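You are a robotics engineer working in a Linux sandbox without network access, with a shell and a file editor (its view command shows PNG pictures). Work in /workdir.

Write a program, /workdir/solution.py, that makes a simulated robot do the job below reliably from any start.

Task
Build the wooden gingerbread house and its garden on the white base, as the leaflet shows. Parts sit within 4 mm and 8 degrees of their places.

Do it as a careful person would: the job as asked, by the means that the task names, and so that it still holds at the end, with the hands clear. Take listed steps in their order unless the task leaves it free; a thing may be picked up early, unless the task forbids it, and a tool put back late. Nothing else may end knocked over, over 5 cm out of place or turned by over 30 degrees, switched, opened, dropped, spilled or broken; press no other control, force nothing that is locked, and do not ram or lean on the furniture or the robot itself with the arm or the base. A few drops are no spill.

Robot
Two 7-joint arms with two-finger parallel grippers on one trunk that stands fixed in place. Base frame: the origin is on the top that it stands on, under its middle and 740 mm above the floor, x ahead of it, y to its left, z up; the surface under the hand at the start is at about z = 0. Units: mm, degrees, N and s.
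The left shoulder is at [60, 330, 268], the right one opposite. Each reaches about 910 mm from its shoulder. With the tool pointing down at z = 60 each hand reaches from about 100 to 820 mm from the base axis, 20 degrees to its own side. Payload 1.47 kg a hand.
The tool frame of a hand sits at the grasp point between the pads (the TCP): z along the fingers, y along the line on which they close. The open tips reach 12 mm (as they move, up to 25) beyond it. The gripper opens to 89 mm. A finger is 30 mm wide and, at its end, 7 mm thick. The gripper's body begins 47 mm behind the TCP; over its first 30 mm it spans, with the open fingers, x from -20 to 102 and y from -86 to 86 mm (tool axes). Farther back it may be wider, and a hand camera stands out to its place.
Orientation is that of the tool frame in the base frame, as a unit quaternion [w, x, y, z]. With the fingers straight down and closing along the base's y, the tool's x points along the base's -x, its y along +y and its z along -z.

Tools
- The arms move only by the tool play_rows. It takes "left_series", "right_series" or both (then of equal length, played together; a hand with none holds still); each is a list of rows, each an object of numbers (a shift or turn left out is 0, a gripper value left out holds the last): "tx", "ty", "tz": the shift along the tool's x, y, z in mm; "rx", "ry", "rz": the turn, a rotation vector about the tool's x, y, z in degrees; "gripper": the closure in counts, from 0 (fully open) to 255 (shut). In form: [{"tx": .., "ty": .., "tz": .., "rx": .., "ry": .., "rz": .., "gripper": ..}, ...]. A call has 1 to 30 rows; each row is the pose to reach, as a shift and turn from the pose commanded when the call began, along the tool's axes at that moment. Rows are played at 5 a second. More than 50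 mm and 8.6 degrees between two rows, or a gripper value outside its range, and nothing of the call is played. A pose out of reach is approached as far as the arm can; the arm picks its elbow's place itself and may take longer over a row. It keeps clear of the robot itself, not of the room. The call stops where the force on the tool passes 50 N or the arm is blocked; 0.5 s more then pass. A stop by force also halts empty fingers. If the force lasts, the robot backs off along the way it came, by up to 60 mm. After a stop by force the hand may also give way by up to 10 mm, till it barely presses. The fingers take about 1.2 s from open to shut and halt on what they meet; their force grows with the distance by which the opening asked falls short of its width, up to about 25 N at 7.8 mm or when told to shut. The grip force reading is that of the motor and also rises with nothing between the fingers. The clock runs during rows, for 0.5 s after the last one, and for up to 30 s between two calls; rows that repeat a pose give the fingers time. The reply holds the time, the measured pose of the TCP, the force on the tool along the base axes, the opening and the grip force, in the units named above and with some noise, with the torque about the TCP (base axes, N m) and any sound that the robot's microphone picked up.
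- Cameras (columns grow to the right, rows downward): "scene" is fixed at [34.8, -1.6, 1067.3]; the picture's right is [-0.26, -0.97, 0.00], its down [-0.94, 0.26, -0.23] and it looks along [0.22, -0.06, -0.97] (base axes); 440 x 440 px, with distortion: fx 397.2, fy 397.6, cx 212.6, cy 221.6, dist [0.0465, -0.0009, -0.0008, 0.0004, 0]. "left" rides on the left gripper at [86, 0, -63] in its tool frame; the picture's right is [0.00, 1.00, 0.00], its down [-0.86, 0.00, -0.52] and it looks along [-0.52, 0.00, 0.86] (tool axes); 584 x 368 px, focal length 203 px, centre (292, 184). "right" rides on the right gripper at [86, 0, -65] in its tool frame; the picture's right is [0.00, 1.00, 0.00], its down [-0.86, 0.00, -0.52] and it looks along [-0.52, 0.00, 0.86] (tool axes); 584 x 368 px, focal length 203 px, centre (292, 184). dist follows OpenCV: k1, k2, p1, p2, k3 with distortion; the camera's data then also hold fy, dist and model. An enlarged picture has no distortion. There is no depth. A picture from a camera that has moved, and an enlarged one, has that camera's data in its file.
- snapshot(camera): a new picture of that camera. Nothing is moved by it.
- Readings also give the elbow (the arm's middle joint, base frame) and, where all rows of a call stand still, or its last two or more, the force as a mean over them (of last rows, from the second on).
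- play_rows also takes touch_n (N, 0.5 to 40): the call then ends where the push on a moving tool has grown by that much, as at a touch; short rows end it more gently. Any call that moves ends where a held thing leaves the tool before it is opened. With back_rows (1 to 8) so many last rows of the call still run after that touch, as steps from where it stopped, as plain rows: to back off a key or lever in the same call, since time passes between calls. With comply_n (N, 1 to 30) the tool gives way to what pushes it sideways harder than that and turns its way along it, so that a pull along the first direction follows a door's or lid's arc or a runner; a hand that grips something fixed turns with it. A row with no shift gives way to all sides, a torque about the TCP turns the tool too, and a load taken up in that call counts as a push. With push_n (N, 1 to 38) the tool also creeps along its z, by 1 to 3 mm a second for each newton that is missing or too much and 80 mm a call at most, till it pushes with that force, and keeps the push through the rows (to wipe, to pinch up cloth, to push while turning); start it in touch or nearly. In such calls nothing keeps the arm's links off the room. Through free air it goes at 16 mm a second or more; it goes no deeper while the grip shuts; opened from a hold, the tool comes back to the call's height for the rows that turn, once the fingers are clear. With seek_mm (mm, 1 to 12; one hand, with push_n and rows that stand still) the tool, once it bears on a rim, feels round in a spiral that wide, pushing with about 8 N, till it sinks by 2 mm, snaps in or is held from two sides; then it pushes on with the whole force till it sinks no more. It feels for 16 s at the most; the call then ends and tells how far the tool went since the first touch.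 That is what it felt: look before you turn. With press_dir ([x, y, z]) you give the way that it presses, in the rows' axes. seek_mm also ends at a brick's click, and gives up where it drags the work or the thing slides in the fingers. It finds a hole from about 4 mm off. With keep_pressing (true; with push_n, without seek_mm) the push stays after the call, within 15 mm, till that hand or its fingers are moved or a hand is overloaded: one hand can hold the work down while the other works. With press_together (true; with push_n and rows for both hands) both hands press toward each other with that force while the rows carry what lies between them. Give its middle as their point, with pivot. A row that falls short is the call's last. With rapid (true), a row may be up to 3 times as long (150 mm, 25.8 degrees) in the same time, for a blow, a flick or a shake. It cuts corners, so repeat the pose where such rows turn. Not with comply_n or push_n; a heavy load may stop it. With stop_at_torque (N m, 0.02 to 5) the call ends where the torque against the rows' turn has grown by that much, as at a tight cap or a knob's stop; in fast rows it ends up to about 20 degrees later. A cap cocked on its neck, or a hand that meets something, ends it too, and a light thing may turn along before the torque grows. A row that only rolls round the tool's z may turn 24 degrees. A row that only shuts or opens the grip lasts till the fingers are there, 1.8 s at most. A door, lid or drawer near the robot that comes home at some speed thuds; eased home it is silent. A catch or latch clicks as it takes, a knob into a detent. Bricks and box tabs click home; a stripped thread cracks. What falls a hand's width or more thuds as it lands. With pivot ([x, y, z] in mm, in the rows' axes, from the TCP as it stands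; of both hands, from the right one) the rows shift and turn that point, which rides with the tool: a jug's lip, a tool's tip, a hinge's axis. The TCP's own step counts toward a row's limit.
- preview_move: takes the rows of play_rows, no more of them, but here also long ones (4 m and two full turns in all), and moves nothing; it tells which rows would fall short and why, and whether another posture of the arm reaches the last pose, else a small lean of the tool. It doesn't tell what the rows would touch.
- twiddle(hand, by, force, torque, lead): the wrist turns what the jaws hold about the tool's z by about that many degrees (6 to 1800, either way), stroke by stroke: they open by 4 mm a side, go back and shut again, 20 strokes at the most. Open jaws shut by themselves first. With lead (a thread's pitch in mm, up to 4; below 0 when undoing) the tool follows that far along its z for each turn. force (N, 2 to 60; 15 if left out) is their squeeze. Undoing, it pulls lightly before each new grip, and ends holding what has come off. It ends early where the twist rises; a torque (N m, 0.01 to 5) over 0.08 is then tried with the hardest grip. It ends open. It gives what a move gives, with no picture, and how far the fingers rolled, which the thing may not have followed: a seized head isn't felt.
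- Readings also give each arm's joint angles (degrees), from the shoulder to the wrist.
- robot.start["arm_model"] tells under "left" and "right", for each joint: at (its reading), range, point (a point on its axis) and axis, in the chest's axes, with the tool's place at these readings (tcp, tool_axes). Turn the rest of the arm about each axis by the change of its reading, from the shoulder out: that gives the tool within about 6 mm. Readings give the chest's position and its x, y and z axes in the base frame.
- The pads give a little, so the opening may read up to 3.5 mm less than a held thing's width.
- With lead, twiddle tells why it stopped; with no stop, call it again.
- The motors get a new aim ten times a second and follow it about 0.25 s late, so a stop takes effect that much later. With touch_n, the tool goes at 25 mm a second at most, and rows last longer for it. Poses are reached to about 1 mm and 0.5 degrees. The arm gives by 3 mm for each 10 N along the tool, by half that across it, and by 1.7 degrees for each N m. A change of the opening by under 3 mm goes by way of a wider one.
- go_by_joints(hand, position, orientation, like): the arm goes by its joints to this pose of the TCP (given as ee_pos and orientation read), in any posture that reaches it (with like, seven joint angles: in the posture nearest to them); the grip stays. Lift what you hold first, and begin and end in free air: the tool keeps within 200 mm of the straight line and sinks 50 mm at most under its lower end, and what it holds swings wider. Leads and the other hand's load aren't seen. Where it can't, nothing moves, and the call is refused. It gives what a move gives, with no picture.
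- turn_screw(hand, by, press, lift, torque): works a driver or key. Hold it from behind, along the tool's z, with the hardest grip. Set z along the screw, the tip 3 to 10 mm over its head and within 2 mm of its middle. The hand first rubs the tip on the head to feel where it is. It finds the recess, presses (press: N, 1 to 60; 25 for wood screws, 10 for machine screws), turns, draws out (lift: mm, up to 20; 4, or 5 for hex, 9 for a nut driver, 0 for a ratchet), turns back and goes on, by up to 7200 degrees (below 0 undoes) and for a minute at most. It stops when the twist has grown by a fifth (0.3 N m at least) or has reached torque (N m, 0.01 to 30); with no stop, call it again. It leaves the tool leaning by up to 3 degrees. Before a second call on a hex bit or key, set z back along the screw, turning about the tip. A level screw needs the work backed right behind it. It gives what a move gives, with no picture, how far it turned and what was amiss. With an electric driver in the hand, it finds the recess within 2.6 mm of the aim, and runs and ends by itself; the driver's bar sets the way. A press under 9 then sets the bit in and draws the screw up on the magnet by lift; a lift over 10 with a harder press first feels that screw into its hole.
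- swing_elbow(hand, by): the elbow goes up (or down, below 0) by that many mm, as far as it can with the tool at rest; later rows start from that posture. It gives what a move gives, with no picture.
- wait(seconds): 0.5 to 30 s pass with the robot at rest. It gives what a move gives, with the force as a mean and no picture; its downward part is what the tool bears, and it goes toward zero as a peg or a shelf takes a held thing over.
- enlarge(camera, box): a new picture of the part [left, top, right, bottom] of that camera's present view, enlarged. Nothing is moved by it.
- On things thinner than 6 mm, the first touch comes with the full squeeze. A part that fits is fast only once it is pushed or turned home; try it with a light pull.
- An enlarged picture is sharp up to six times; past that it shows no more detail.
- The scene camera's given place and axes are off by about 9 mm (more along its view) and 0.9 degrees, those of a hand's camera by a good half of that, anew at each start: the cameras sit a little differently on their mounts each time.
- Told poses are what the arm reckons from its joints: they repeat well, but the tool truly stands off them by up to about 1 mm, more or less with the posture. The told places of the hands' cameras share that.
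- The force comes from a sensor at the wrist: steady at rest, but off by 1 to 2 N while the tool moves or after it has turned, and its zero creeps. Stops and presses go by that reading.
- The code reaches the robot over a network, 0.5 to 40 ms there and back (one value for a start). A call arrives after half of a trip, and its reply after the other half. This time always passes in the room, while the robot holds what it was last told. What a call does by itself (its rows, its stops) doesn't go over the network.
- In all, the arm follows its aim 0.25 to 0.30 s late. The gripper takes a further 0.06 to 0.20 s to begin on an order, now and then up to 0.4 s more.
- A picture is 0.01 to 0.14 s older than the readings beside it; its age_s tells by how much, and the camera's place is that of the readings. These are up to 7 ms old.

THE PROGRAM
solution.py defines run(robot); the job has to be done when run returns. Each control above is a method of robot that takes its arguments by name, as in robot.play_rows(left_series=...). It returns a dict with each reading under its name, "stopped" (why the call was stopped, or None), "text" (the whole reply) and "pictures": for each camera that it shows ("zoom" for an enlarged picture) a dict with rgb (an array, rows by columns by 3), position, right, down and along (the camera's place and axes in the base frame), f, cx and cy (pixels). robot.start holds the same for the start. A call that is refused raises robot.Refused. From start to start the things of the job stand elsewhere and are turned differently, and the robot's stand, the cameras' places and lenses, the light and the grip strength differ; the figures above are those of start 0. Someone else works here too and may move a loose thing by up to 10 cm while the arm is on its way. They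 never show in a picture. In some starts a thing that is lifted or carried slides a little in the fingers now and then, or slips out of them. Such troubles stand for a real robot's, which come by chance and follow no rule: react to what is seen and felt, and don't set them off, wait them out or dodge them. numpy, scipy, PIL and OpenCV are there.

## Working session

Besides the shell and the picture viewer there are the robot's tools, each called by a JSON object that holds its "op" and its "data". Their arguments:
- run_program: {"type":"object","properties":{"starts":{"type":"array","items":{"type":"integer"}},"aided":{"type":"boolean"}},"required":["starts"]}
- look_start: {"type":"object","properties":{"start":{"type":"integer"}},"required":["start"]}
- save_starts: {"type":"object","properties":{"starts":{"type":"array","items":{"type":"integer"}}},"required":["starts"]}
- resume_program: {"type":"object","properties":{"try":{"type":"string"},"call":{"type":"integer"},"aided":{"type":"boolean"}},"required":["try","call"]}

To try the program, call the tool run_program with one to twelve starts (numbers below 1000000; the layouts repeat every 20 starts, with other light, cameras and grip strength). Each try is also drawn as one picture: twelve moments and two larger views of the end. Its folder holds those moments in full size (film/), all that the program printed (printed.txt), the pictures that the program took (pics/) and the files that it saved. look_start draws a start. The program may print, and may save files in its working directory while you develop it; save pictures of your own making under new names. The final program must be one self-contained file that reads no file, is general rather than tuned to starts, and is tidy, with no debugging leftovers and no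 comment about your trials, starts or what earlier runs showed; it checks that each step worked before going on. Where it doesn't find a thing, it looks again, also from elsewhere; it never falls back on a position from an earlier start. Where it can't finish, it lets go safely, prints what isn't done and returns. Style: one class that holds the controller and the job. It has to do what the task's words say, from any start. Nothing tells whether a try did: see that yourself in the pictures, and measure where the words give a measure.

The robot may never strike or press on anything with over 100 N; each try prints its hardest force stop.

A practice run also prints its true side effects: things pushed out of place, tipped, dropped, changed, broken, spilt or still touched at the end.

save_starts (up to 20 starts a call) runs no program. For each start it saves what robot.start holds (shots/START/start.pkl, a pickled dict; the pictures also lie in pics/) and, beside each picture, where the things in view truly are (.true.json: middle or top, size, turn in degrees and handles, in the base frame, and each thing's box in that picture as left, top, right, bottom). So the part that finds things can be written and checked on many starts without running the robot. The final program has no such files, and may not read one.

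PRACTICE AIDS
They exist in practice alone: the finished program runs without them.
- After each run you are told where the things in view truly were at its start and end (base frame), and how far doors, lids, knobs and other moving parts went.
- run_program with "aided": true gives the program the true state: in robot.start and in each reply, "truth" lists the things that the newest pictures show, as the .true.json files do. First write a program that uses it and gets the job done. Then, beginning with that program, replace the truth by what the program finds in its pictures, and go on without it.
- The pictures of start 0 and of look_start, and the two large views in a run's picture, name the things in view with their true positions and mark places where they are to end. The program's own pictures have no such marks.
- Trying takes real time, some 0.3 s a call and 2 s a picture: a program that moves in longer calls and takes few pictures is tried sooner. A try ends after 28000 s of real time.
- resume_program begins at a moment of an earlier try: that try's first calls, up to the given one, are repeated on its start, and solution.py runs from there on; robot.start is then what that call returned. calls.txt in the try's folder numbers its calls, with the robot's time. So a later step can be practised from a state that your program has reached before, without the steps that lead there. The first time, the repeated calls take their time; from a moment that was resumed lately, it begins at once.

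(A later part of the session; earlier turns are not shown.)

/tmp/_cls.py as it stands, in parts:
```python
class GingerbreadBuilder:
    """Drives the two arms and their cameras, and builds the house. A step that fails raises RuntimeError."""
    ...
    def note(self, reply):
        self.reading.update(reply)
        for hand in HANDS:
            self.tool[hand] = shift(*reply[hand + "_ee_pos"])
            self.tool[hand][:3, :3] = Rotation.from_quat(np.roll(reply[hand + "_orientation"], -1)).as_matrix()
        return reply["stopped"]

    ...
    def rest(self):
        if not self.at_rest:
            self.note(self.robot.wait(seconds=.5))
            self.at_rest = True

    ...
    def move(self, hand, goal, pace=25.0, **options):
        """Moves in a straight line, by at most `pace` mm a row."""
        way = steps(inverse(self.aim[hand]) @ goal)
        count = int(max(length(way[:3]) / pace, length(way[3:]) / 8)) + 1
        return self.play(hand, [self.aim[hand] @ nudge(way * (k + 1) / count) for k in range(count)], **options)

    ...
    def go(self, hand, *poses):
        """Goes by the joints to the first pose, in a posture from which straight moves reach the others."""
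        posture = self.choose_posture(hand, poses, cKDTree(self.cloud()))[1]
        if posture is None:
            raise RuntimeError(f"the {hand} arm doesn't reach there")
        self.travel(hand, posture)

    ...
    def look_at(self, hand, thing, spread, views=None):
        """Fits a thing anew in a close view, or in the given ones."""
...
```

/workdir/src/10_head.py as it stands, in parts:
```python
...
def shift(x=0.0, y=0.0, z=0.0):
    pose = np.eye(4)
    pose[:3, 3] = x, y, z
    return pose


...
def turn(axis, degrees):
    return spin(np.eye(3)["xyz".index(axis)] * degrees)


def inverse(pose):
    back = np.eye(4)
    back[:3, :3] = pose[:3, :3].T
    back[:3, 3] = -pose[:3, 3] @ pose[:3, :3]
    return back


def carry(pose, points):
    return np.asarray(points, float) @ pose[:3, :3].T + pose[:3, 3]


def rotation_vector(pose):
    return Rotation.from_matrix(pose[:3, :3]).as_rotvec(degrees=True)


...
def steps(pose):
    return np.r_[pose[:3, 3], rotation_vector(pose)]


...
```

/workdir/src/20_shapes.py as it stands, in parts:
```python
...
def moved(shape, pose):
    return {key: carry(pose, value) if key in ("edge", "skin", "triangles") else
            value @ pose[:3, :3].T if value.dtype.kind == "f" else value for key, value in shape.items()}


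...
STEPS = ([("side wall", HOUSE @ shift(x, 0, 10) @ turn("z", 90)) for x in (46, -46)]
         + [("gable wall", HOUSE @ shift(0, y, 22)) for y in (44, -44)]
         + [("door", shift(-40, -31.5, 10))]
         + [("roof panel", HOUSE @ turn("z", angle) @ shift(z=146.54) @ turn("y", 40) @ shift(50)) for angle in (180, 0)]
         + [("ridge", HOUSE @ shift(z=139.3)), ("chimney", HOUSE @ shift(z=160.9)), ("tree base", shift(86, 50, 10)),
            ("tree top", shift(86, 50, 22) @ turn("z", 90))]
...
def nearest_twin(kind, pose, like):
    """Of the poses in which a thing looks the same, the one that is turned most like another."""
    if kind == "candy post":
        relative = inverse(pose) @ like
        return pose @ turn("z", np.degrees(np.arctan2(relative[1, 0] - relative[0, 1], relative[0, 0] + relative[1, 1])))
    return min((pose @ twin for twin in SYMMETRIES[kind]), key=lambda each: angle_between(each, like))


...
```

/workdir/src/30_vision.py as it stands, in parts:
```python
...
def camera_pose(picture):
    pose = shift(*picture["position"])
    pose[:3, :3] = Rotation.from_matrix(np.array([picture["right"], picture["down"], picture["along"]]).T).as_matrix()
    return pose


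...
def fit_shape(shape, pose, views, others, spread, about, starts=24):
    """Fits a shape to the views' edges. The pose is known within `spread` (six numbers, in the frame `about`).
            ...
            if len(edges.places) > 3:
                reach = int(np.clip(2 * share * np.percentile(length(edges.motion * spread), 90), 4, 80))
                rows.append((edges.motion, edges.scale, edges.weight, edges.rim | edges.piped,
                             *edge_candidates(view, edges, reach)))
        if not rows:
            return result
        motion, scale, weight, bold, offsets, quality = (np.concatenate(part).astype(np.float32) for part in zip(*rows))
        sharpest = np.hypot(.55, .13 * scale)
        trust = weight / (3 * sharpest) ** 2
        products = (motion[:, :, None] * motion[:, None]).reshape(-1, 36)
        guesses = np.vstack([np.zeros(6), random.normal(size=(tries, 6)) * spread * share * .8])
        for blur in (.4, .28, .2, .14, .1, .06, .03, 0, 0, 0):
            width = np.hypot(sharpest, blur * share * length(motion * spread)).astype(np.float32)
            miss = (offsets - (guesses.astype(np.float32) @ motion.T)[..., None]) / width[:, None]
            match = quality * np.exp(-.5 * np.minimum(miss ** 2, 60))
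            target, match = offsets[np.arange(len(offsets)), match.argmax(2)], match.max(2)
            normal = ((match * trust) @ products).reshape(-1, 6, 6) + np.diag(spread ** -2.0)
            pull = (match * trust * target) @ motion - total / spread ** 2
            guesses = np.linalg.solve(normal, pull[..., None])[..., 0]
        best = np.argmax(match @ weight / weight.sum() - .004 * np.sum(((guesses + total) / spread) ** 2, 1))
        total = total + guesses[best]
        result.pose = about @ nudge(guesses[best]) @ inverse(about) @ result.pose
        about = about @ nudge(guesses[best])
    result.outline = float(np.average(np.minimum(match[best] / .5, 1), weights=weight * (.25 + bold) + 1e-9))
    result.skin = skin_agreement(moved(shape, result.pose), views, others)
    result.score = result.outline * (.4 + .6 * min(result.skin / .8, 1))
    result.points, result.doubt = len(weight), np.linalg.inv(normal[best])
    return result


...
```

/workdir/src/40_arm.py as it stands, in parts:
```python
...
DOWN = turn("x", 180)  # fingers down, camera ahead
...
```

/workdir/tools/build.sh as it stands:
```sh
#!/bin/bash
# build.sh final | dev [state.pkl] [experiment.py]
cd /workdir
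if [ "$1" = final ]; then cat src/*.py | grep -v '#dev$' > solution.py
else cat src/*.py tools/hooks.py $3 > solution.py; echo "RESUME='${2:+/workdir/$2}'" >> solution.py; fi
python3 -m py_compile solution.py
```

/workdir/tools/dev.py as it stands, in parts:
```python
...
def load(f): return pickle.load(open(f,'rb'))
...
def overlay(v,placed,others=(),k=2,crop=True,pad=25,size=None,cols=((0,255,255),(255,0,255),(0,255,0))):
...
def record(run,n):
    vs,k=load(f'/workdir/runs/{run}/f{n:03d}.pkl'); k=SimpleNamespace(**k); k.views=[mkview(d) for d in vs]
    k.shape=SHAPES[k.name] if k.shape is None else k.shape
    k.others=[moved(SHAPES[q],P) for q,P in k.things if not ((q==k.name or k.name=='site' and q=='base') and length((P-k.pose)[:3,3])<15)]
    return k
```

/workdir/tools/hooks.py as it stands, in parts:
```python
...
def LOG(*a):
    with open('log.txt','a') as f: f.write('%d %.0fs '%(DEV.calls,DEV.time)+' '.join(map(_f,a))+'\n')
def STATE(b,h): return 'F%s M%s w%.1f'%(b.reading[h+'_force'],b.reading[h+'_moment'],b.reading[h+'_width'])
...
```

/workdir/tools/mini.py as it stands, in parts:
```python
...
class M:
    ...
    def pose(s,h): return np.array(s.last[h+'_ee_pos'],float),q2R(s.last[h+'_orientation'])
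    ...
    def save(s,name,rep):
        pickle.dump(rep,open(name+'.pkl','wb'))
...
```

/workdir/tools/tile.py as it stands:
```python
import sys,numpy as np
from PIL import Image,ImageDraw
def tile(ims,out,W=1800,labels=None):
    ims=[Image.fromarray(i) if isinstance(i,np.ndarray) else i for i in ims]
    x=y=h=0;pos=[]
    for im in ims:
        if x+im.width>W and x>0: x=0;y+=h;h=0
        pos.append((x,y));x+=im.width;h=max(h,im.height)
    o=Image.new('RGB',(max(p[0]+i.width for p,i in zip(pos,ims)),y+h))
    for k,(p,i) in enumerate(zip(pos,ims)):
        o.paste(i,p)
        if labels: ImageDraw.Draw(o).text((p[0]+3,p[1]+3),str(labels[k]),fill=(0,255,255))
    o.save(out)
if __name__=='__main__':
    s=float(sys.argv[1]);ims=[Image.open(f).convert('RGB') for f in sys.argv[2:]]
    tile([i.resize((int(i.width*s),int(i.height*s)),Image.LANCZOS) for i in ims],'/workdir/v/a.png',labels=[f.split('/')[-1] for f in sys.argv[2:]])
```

View /workdir/v/a.png

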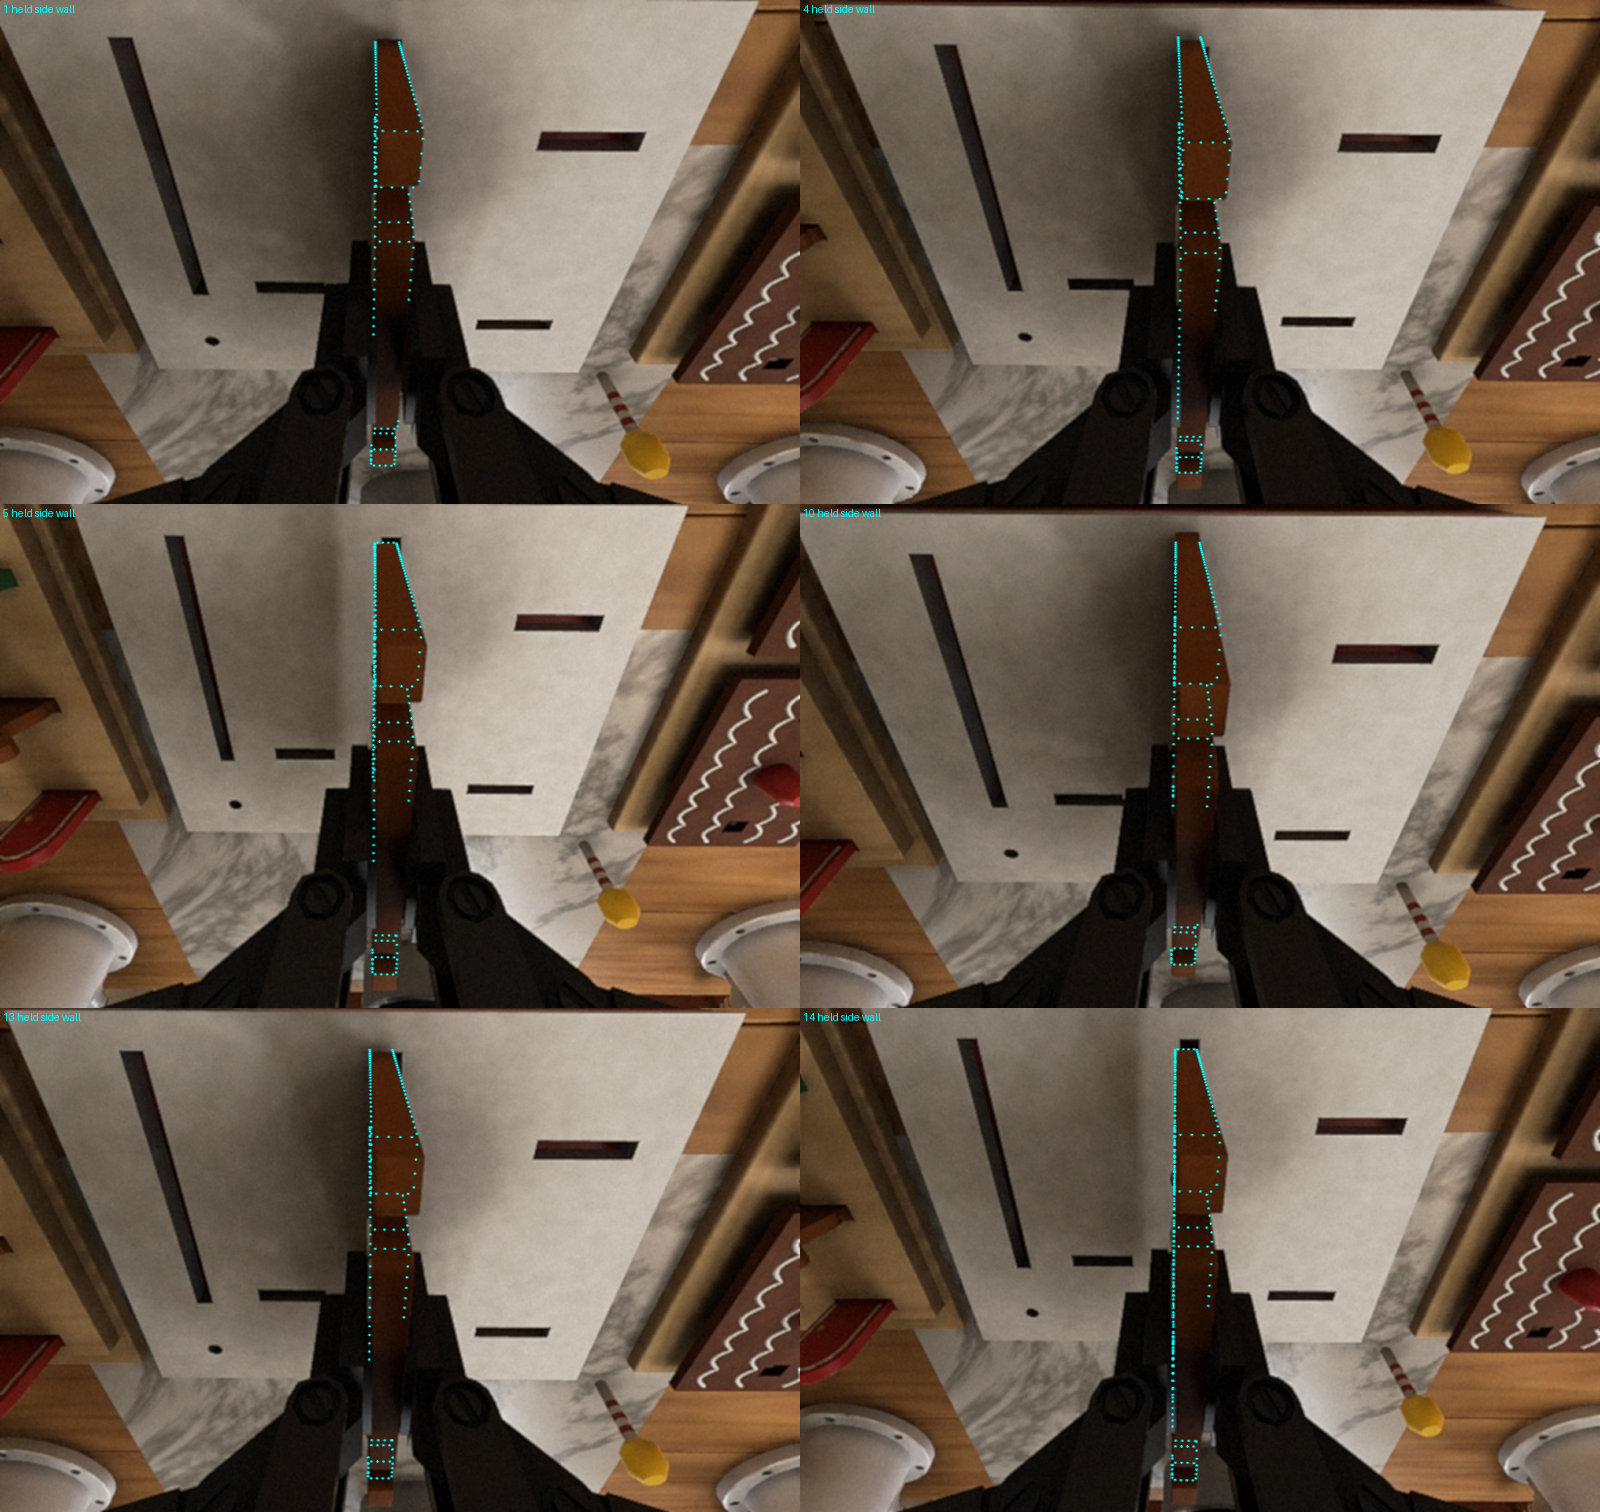

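```bash
cd /workdir && cat > /tmp/e1.py <<'E'
def experiment(b):
    h='left'; part=b.held[h]; goal=nearest_twin(part.kind,b.base.pose@STEPS[0][1],b.tool[h]@part.in_hand)
    grasp=inverse(part.in_hand)
    def at(x,y,z,t=0): return goal@shift(x,y,12+z)@grasp
    seen=set()
    def log(tag,st):
        P=inverse(goal)@b.tool[h]@part.in_hand
        txt=[l for l in b.reading['text'].split('\n') if not l.startswith(('left_','right_','chest','time'))]
        LOG(tag,bool(st),P[:3,3]-(0,0,12),rotation_vector(P),STATE(b,h),b.reading[h+'_grip_force'],[t for t in txt if t not in seen]); seen.update(txt)
    def look():
        f=b.look_at(h,part,(3,.4,5,.3,4,.3))
    b.move(h,at(0,20,4),8); b.rest(); log('above',0)
    for z in (1,-1,-2,-3,-4,-5,-6,-7):
        log('z%d'%z,b.move(h,at(0,20,z),4))
        if z in(-4,-7): b.note(b.robot.wait(seconds=3)); log('wait',0); look()
    log('up',b.move(h,at(0,20,4),4)); look()
    log('touch',b.move(h,at(0,20,-10),.7,touch_n=3))
    log('up',b.move(h,at(0,20,4),4)); look()
    log('touch',b.move(h,at(0,20,-15),.7,touch_n=8))
    log('up',b.move(h,at(0,20,4),4)); look()
E
tools/build.sh dev runs/012_start11/state76.pkl /tmp/e1.py
```

```text
(no output)
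```

{"op": "resume_program", "data": {"try": "012_start11", "call": 76}}

```text
start 11: the program ran to its end; ended at 141 s after 28 calls; force stops 0; side effects: house side is still touched; picture: runs/016_start11/film.png
truly, at the start (base frame, mm): snow base middle [328.0, 39.0, 11.0], turned -91.0 degrees; side wall middle [330.0, 368.0, 54.0], turned -90.0 degrees; side wall middle [262.0, 367.0, 54.0], turned -90.0 degrees; gable wall middle [466.0, 369.0, 72.0], turned -90.0 degrees; gable wall middle [398.0, 368.0, 72.0], turned -90.0 degrees; roof panel middle [285.0, -192.0, 33.0], turned -90.0 degrees; roof panel middle [425.0, -192.0, 33.0], turned -90.0 degrees; icing ridge middle [411.0, -334.0, 29.0], turned -2.0 degrees; chimney middle [488.0, -314.0, 26.0], turned -173.0 degrees; toy door middle [263.0, 230.0, 42.0], turned -90.0 degrees; tree base middle [399.0, 231.0, 43.0], turned -90.0 degrees; tree top middle [467.0, 232.0, 51.0], turned -90.0 degrees; cookie figure middle [331.0, 231.0, 50.0], turned -90.0 degrees; candy post middle [207.0, -288.0, 30.0], turned -172.0 degrees; candy post middle [191.0, -121.0, 30.0], turned 19.0 degrees; gingerbread house leaflet middle [621.0, 16.0, 133.0], turned -89.0 degrees
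truly, at the end (base frame, mm): snow base middle [328.0, 39.0, 11.0], turned -91.0 degrees; side wall middle [330.0, 368.0, 54.0], turned -90.0 degrees; side wall middle [352.0, 54.0, 71.0], turned 179.0 degrees; gable wall middle [466.0, 369.0, 72.0], turned -90.0 degrees; gable wall middle [398.0, 368.0, 72.0], turned -90.0 degrees; roof panel middle [285.0, -192.0, 33.0], turned -90.0 degrees; roof panel middle [425.0, -192.0, 33.0], turned -90.0 degrees; icing ridge middle [411.0, -334.0, 29.0], turned -2.0 degrees; chimney middle [488.0, -314.0, 26.0], turned -173.0 degrees; toy door middle [263.0, 230.0, 42.0], turned -90.0 degrees; tree base middle [399.0, 231.0, 43.0], turned -90.0 degrees; tree top middle [467.0, 232.0, 51.0], turned -90.0 degrees; cookie figure middle [331.0, 231.0, 50.0], turned -90.0 degrees; candy post middle [207.0, -288.0, 30.0], turned -172.0 degrees; candy post middle [191.0, -121.0, 30.0], turned 19.0 degrees; gingerbread house leaflet middle [621.0, 16.0, 133.0], turned -89.0 degrees
```

```bash
cd /workdir && cat runs/016*/log.txt
```

```text
79 114s above False [0.14 20.04 4.55] [-0.13 -0.05 0.07] F[0.2, -0.1, -0.5] M[0.0, 0.02, -0.01] w8.2 19.70 ['head pan, tilt: [2.4, 60.6]']
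80 114s z1 False [0.13 19.75 0.95] [-0.13 -0.05 0.07] F[0.0, 0.0, -0.7] M[0.0, 0.0, 0.0] w8.2 20.00 ["left joints allow a turn about the tool's z of: [210.0, -130.0]"]
81 115s z-1 False [0.43 19.75 0.04] [-0.13 -0.05 0.07] F[-0.4, 0.4, 1.8] M[-0.01, 0.0, -0.01] w8.2 20.10 []
82 116s z-2 False [0.43 19.55 0.04] [-0.13 -0.05 0.07] F[-1.2, 1.2, 4.4] M[0.0, 0.03, 0.0] w8.2 19.60 []
83 117s z-3 False [0.53 19.56 0.04] [-0.13 -0.05 0.07] F[-1.3, 1.0, 4.6] M[0.01, -0.01, 0.0] w8.2 20.10 []
84 118s z-4 False [0.64 19.43 0.04] [-0.02 -0.05 0.07] F[-2.1, 1.3, 6.9] M[0.09, 0.02, 0.0] w8.2 20.30 []
85 121s wait False [0.94 19.09 0.04] [-0.25 -0.05 0.07] F[-0.8, 0.7, 7.8] M[0.04, 0.05, 0.0] w8.2 19.40 []
87 122s #1 held side wall 0.57(0.62 0.68) n199 [-0.50 0.13 0.41 -0.02 -0.10 0.04]
88 123s z-5 False [0.84 19.09 -0.16] [-0.25 -0.05 0.07] F[-0.4, 0.8, 7.4] M[0.0, 0.09, -0.01] w8.2 20.20 []
89 124s z-6 False [0.84 18.99 -0.16] [-0.25 -0.05 0.07] F[-1.2, 1.2, 9.6] M[0.04, 0.11, 0.0] w8.2 19.90 []
90 125s z-7 False [0.95 18.79 -0.26] [-0.25 -0.05 0.07] F[-2.0, 1.5, 11.7] M[0.1, 0.1, 0.0] w8.2 20.00 []
91 128s wait False [1.63 18.50 -0.06] [-0.25 -0.17 0.07] F[-1.2, 1.2, 11.3] M[0.04, 0.08, -0.01] w8.2 19.80 []
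93 129s #2 held side wall 0.59(0.64 0.69) n180 [-0.51 0.17 0.44 0.05 -0.22 0.03]
94 130s up False [-0.04 19.94 3.55] [-0.13 0.07 0.07] F[-0.1, -0.2, -0.8] M[0.01, -0.02, -0.01] w8.2 19.70 []
96 132s #3 held side wall 0.59(0.63 0.72) n204 [-1.36 0.34 -0.01 -0.10 0.71 0.06]
97 134s touch True [0.61 19.66 -0.16] [-0.13 -0.16 0.07] F[0.1, 0.0, 0.4] M[0.0, -0.06, 0.0] w8.2 20.40 ["stopped in row 9 (left hand): the force on the tool changed by as much as was asked; the commanded pose now lies on the row's line, as far along as the tool got"]
98 135s up False [0.34 19.75 4.04] [-0.13 -0.05 0.07] F[-0.1, -0.4, -0.7] M[0.05, -0.02, -0.01] w8.2 20.30 []
100 136s #4 held side wall 0.55(0.60 0.69) n203 [-0.46 0.20 0.29 -0.12 -0.22 -0.01]
101 139s touch True [0.63 19.46 -0.26] [-0.13 -0.05 0.07] F[0.1, 0.3, 0.8] M[-0.04, -0.02, 0.01] w8.2 19.60 ["stopped in row 12 (left hand): the force on the tool changed by as much as was asked; the commanded pose now lies on the row's line, as far along as the tool got"]
102 140s up False [-0.16 19.84 4.65] [-0.13 -0.05 0.07] F[-0.2, 0.1, -0.6] M[0.0, -0.03, 0.0] w8.2 19.50 []
104 141s #5 held side wall 0.56(0.61 0.69) n202 [-0.50 0.17 0.29 -0.11 -0.26 0.01]
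104 141s end, real 50 s
```

```bash
cd /workdir && cat > /tmp/a.py <<'E'
exec(open('/workdir/tools/dev.py').read())
S=SimpleNamespace(**load('runs/012_start11/state76.pkl')); h='left'; part=S.held[h]
goal=nearest_twin(part.kind,S.base.pose@STEPS[0][1],S.tool[h]@part.in_hand)
P=inverse(goal)@S.tool[h]@part.in_hand; print(steps(P),carry(P,(62,0,0)),steps(inverse(S.aim[h])@S.tool[h]))
for n in range(1,6):
    k=record('016_start11',n); print(steps(inverse(goal)@k.tool[h]@part.in_hand)-[0,0,12,0,0,0])
st=load('runs/012_start11/start.pkl')
print({k:v for k,v in st.items() if k.startswith('left')}); print({k:v for k,v in st['pictures']['left'].items() if k!='rgb'})
print([k for k in st])
for s in range(8):
    st=load(f'shots/{s}/start.pkl'); b=GingerbreadBuilder(SimpleNamespace(start=st)); print(steps(b.mount['left']),steps(b.mount['right']))
E
python3 /tmp/a.py
```

```text
[-2.21 -0.03 27.04  0.06  0.83  0.23] [59.78  0.22 26.14] [-1.65 -1.15 -0.14  0.46 -0.01 -0.2 ]
[ 0.02 21.06 -0.19  0.02 -0.17  0.11]
[ 0.46 20.51 -0.38  0.01 -0.3   0.12]
[-0.42 21.53  3.44  0.12 -0.16  0.1 ]
[-0.52 21.53  3.64  0.12 -0.16  0.1 ]
[-1.07 21.73  4.37  0.13 -0.14  0.1 ]
{'left_ee_pos': [350.9, 301.7, 336.8], 'left_orientation': [0.001, -0.001, 1.0, -0.001], 'left_force': [0.0, 0.0, 0.0], 'left_moment': [0.0, 0.0, 0.0], 'left_width': 88.7, 'left_grip_force': 0.1, 'left_joint angles': [62.4, -49.6, -35.2, 129.5, -26.1, 93.8, -144.0], 'left_elbow': [-4.2, 516.9, 490.9]}
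{'position': array([263.8, 302.4, 401.7]), 'right': array([-0.,  1.,  0.]), 'down': array([0.85, 0.  , 0.52]), 'along': array([ 0.52,  0.  , -0.85]), 'f': 202.7, 'cx': 292.0, 'cy': 184.0, 'age_s': 0.027}
['stopped', 'text', 'time', 'left_ee_pos', 'left_orientation', 'left_force', 'left_moment', 'left_width', 'left_grip_force', 'left_joint angles', 'left_elbow', 'right_ee_pos', 'right_orientation', 'right_force', 'right_moment', 'right_width', 'right_grip_force', 'right_joint angles', 'right_elbow', 'chest position', 'chest axes', 'head pan, tilt', 'pictures', 'arm_model']
[ 85.8    0.37 -63.5  -24.34 -24.45  87.62] [ 87.    -0.6  -63.8  -24.34 -24.48  87.6 ]
[ 85.7   -0.83 -65.4  -24.46 -24.38  87.5 ] [ 85.48   1.23 -63.67 -24.47 -24.32  87.49]
[ 86.8   -0.5  -64.6  -24.47 -24.4   87.63] [ 85.4   -0.73 -63.8  -24.43 -24.46  87.66]
[ 85.7   -0.3  -64.8  -24.39 -24.37  87.5 ] [ 86.     0.97 -64.3  -24.32 -24.41  87.54]
[ 87.26   0.78 -65.05 -24.34 -24.53  87.54] [ 86.7   -1.5  -63.8  -24.36 -24.44  87.45]
[ 86.73   0.69 -64.72 -24.39 -24.46  87.6 ] [ 87.47  -0.65 -64.17 -24.4  -24.46  87.72]
[ 85.3   -0.26 -65.1  -24.42 -24.33  87.58] [ 85.8    1.37 -63.6  -24.44 -24.31  87.52]
[ 86.93  -1.   -65.03 -24.43 -24.51  87.65] [ 84.5   -0.83 -63.7  -24.36 -24.42  87.64]
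```

```bash
cd /workdir && cat > /tmp/e1.py <<'E'
def experiment(b):
    for h,y in (('left',250),('right',-250)):
        for x,dy,yaw,tilt in ((400,0,0,0),(400,0,90,0),(400,0,180,0),(400,0,-90,0),(300,-y*.8,0,0),(300,-y*.8,180,0),(400,0,0,30)):
            try: b.go(h,shift(x,y+dy,330)@turn('z',yaw)@turn('y',tilt)@DOWN)
            except RuntimeError: continue
            b.rest(); T=b.tool[h].copy()
            p=b.robot.snapshot(camera=h)['pictures'][h]; q=b.robot.enlarge(camera=h,box=[100,100,200,163])['pictures']['zoom']
            LOG(h,x,yaw,tilt,steps(inverse(b.aim[h])@T),steps(inverse(T)@camera_pose(p)),steps(inverse(T)@camera_pose(q))[:3])
        LOG(steps(b.mount[h]))
E
tools/build.sh dev runs/012_start11/state53.pkl /tmp/e1.py
```

```text
(no output)
```

{"op": "resume_program", "data": {"try": "012_start11", "call": 53}}

```text
start 11: the program ran to its end; ended at 122 s after 57 calls; force stops 0; side effects: none; picture: runs/017_start11/film.png
truly, at the start (base frame, mm): snow base middle [328.0, 39.0, 11.0], turned -91.0 degrees; side wall middle [330.0, 368.0, 54.0], turned -90.0 degrees; side wall middle [262.0, 367.0, 54.0], turned -90.0 degrees; gable wall middle [466.0, 369.0, 72.0], turned -90.0 degrees; gable wall middle [398.0, 368.0, 72.0], turned -90.0 degrees; roof panel middle [285.0, -192.0, 33.0], turned -90.0 degrees; roof panel middle [425.0, -192.0, 33.0], turned -90.0 degrees; icing ridge middle [411.0, -334.0, 29.0], turned -2.0 degrees; chimney middle [488.0, -314.0, 26.0], turned -173.0 degrees; toy door middle [263.0, 230.0, 42.0], turned -90.0 degrees; tree base middle [399.0, 231.0, 43.0], turned -90.0 degrees; tree top middle [467.0, 232.0, 51.0], turned -90.0 degrees; cookie figure middle [331.0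, 231.0, 50.0], turned -90.0 degrees; candy post middle [207.0, -288.0, 30.0], turned -172.0 degrees; candy post middle [191.0, -121.0, 30.0], turned 19.0 degrees; gingerbread house leaflet middle [621.0, 16.0, 133.0], turned -89.0 degrees
truly, at the end (base frame, mm): snow base middle [328.0, 39.0, 11.0], turned -91.0 degrees; side wall middle [330.0, 368.0, 54.0], turned -90.0 degrees; side wall middle [262.0, 367.0, 54.0], turned -90.0 degrees; gable wall middle [466.0, 369.0, 72.0], turned -90.0 degrees; gable wall middle [398.0, 368.0, 72.0], turned -90.0 degrees; roof panel middle [285.0, -192.0, 33.0], turned -90.0 degrees; roof panel middle [425.0, -192.0, 33.0], turned -90.0 degrees; icing ridge middle [411.0, -334.0, 29.0], turned -2.0 degrees; chimney middle [488.0, -314.0, 26.0], turned -173.0 degrees; toy door middle [263.0, 230.0, 42.0], turned -90.0 degrees; tree base middle [399.0, 231.0, 43.0], turned -90.0 degrees; tree top middle [467.0, 232.0, 51.0], turned -90.0 degrees; cookie figure middle [331.0, 231.0, 50.0], turned -90.0 degrees; candy post middle [207.0, -288.0, 30.0], turned -172.0 degrees; candy post middle [191.0, -121.0, 30.0], turned 19.0 degrees; roof board middle [355.0, -260.0, 11.0], turned -90.0 degrees
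```

```bash
cd /workdir && cat runs/017*/log.txt
```

```text
58 61s left 400 0 0 [-0.10 0.10 -0.50 -0.11 0.11 -0.00] [85.63 -0.27 -65.03 -24.27 -24.44 87.57] [85.63 -0.27 -65.03]
62 65s left 400 90 0 [0.40 0.30 -0.40 -0.08 -0.08 0.08] [86.71 -0.53 -64.72 -24.38 -24.24 87.66] [86.71 -0.53 -64.72]
66 68s left 400 180 0 [0.40 0.20 0.10 0.11 0.00 -0.00] [87.00 0.57 -64.80 -24.58 -24.44 87.52] [87.00 0.57 -64.80]
70 74s left 400 -90 0 [-0.20 0.30 -0.10 0.32 0.00 0.00] [85.70 0.43 -65.10 -24.47 -24.46 87.50] [85.70 0.43 -65.10]
74 79s left 300 0 0 [0.10 0.30 -0.50 0.11 0.11 -0.11] [85.53 -0.66 -65.13 -24.23 -24.44 87.59] [85.53 -0.66 -65.13]
78 84s left 300 180 0 [-0.00 0.10 0.30 0.23 -0.00 -0.23] [86.90 0.49 -65.10 -24.60 -24.38 87.56] [86.90 0.49 -65.10]
82 89s left 400 0 30 [-0.29 0.20 -0.30 -0.25 0.09 -0.05] [85.70 -0.34 -64.41 -24.23 -24.48 87.51] [85.70 -0.34 -64.41]
82 89s [86.97 0.74 -65.08 -24.58 -24.34 87.62]
86 94s right 400 0 0 [0.30 0.30 0.30 -0.11 0.23 -0.23] [85.95 1.67 -63.75 -24.29 -24.44 87.62] [85.95 1.67 -63.75]
90 98s right 400 90 0 [0.30 -0.10 0.50 -0.16 -0.00 0.08] [85.10 -0.24 -64.10 -24.31 -24.27 87.62] [85.10 -0.24 -64.10]
94 101s right 400 180 0 [-0.20 -0.30 0.20 -0.11 -0.00 0.11] [87.20 -1.35 -63.80 -24.59 -24.37 87.58] [87.20 -1.35 -63.80]
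98 108s right 400 -90 0 [0.40 -0.40 -0.30 0.16 0.00 0.00] [87.60 0.72 -63.90 -24.41 -24.50 87.49] [87.60 0.72 -63.90]
102 111s right 300 0 0 [-0.50 -0.20 0.20 -0.11 -0.11 -0.23] [86.07 1.47 -63.77 -24.16 -24.43 87.59] [86.07 1.47 -63.77]
106 117s right 300 180 0 [0.10 -0.30 0.00 -0.11 0.23 0.23] [86.75 -1.32 -63.56 -24.54 -24.40 87.49] [86.75 -1.32 -63.56]
110 122s right 400 0 30 [0.50 -0.00 0.06 -0.08 -0.02 0.14] [86.37 1.18 -63.99 -24.31 -24.39 87.41] [86.37 1.18 -63.99]
110 122s [87.03 -1.40 -63.83 -24.54 -24.42 87.57]
110 122s end, real 148 s
```

```bash
cd /workdir
cat > /tmp/a.py <<'E'
exec(open('/workdir/tools/dev.py').read())
ims=[]
for run,n in (('012',11),('012',13),('016',3),('016',4),('015',2),('015',5),('015',11),('015',14)):
    k=record(run+'_start11',n); v=k.views[-1]; out=[]
    for sp,st in (((.4,.4,.4,.2,.2,.2),8),((1.5,.4,1.5,.2,2,.2),24),((4,.4,4,.2,5,.2),24),((4,.4,4,.2,5,.2),200)):
        t0=time.time(); f=fit_shape(k.shape,k.prior,k.views,k.others,sp,k.about,st)
        out.append('%.2f %s'%(f.score,steps(inverse(k.about)@f.pose@inverse(k.prior)@k.about)[[0,2,4]]))
    print(run,n,*out,'%.2f'%(time.time()-t0))
    v.raw=(255*(v.raw/255.)**.6).astype(np.uint8)
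    ims.append(overlay(v,[moved(k.shape,f.pose)],k.others,size=1000,pad=25))
Image.fromarray(np.hstack([i[:980] for i in ims])).save('/workdir/v/a.png')
E
python3 /tmp/a.py
```

```text
012 11 0.33 [-0.07  0.03  0.05] 0.50 [ 1.37 -0.32 -0.03] 0.43 [ 2.38  2.06 -2.88] 0.59 [ 2.05 -2.58  2.13] 0.07
012 13 0.07 [-0.03  0.01  0.02] 0.40 [-0.06 -1.4  -0.82] 0.42 [ 0.56 -3.1  -1.18] 0.38 [ 0.73 -5.19 -1.06] 0.07
016 3 0.57 [-0.22 -0.02 -0.04] 0.59 [-1.08  0.01  0.47] 0.59 [-1.43 -0.    0.77] 0.59 [-1.54 -0.02  0.87] 0.07
016 4 0.50 [-0.16 -0.02 -0.03] 0.54 [-1.01  0.04  0.39] 0.53 [-0.46  0.3  -0.2 ] 0.54 [-1.18  0.07  0.51] 0.10
015 2 0.50 [-0.21 -0.    0.04] 0.59 [-0.82  0.09  0.32] 0.60 [-1.04  0.31  0.2 ] 0.60 [-1.01  0.29  0.22] 0.10
015 5 0.46 [-0.11  0.03  0.  ] 0.56 [-1.12 -0.03 -0.55] 0.66 [-1.28 -4.68 -0.62] 0.64 [-1.38 -4.59 -0.69] 0.10
015 11 0.47 [ 0.04  0.03 -0.01] 0.51 [0.61 0.63 0.92] 0.57 [-2.49  1.35  3.81] 0.59 [-1.65 -0.35  3.14] 0.10
015 14 0.45 [-0.1  -0.01  0.01] 0.57 [-1.18 -0.11 -1.11] 0.59 [-1.55 -6.52 -0.68] 0.61 [-1.58 -7.01 -1.11] 0.12
```

View /workdir/v/a.png

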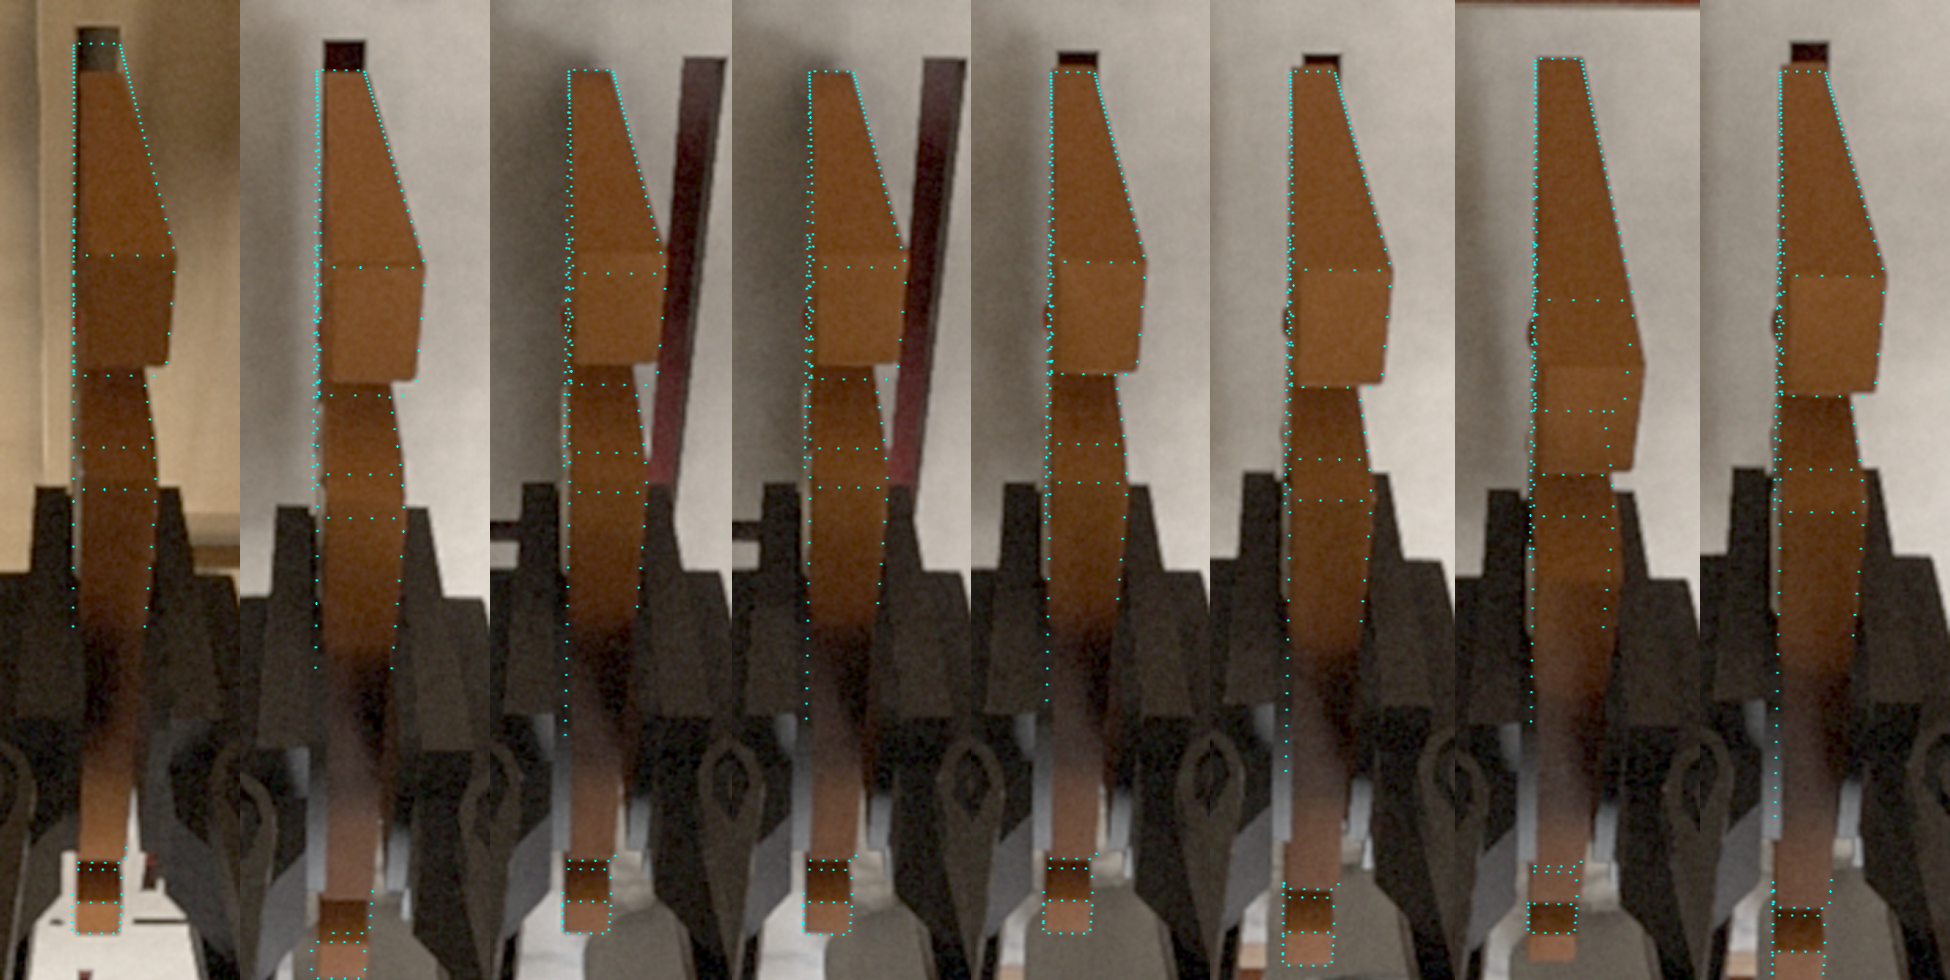

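```bash
cd /workdir && python3 - <<'E'
import re
s=open('src/30_vision.py').read()
s=s.replace("""        trust = weight / (3 * sharpest) ** 2
        products = (motion[:, :, None] * motion[:, None]).reshape(-1, 36)
""","""        trust = weight / (3 * sharpest) ** 2
        products = (motion[:, :, None] * motion[:, None]).reshape(-1, 36)
        leverage = trust * (products @ np.linalg.inv((trust @ products).reshape(6, 6) + np.diag(spread ** -2.0)).ravel())
        vote = weight * np.sqrt(np.minimum(leverage / (leverage.mean() + 1e-12), 16)) + 1e-9
""")
s=s.replace("""        best = np.argmax(match @ weight / weight.sum() - .004""","""        best = np.argmax(np.sqrt(match) @ vote / vote.sum() - .004""")
s=s.replace("weights=weight * (.25 + bold) + 1e-9))","weights=vote * (.25 + bold)))")
open('src/30_vision.py','w').write(s)
E
cat > /tmp/a.py <<'E'
exec(open('/workdir/tools/dev.py').read())
ims=[]
for run,n in (('012',11),('012',13),('016',3),('016',4),('015',2),('015',5),('015',11),('015',14)):
    k=record(run+'_start11',n); v=k.views[-1]; out=[]
    if run=='012': k.prior=k.pose
    for sp,st in (((.4,.5,.4,.3,.2,.3),8),((1.5,.5,1.5,.3,2,.3),24),((4,.5,4,.3,5,.3),24),((6,.5,6,.3,6,.3),200)):
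        t0=time.time(); f=fit_shape(k.shape,k.prior,k.views,k.others,sp,k.about,st)
        out.append('%.2f %s'%(f.score,steps(inverse(k.about)@f.pose@inverse(k.prior)@k.about)[[0,2,4]]))
    print(run,n,*out,'%.2f'%(time.time()-t0))
    v.raw=(255*(v.raw/255.)**.6).astype(np.uint8)
    ims.append(overlay(v,[moved(k.shape,f.pose)],k.others,size=700,pad=25))
Image.fromarray(np.hstack([i[:690] for i in ims])).save('/workdir/v/a.png')
E
python3 /tmp/a.py
```

```text
012 11 0.69 [-0.01  0.01 -0.  ] 0.66 [-0.05  0.04 -0.02] 0.72 [-0.57  0.55 -0.36] 0.72 [-0.59  0.57 -0.36] 0.10
012 13 0.69 [-0.05  0.   -0.  ] 0.68 [-0.25  0.05  0.08] 0.69 [-0.16  0.06  0.02] 0.68 [-0.27  0.07  0.08] 0.09
016 3 0.53 [-0.22 -0.03 -0.04] 0.58 [-0.46  0.2  -0.22] 0.58 [-0.52  0.3  -0.23] 0.58 [-0.52  0.31 -0.24] 0.09
016 4 0.50 [-0.18 -0.02 -0.04] 0.55 [-0.41  0.17 -0.23] 0.55 [-0.47  0.28 -0.23] 0.55 [-0.48  0.29 -0.22] 0.09
015 2 0.53 [-0.22 -0.01  0.04] 0.63 [-0.32 -0.38  0.69] 0.63 [-0.32 -0.41  0.72] 0.63 [-0.32 -0.41  0.72] 0.09
015 5 0.43 [-0.11  0.04 -0.  ] 0.53 [-0.89  0.13 -0.8 ] 0.64 [-1.11 -4.85 -0.5 ] 0.65 [-1.03 -4.94 -0.44] 0.09
015 11 0.44 [ 0.04  0.03 -0.01] 0.54 [0.82 0.75 0.72] 0.53 [0.88 0.8  0.68] 0.71 [-2.76 -6.09  5.07] 0.09
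015 14 0.39 [-0.1  -0.    0.01] 0.52 [-1.12 -0.14 -1.14] 0.56 [-1.63 -6.97 -1.14] 0.63 [-0.79 -7.73 -0.58] 0.10
```

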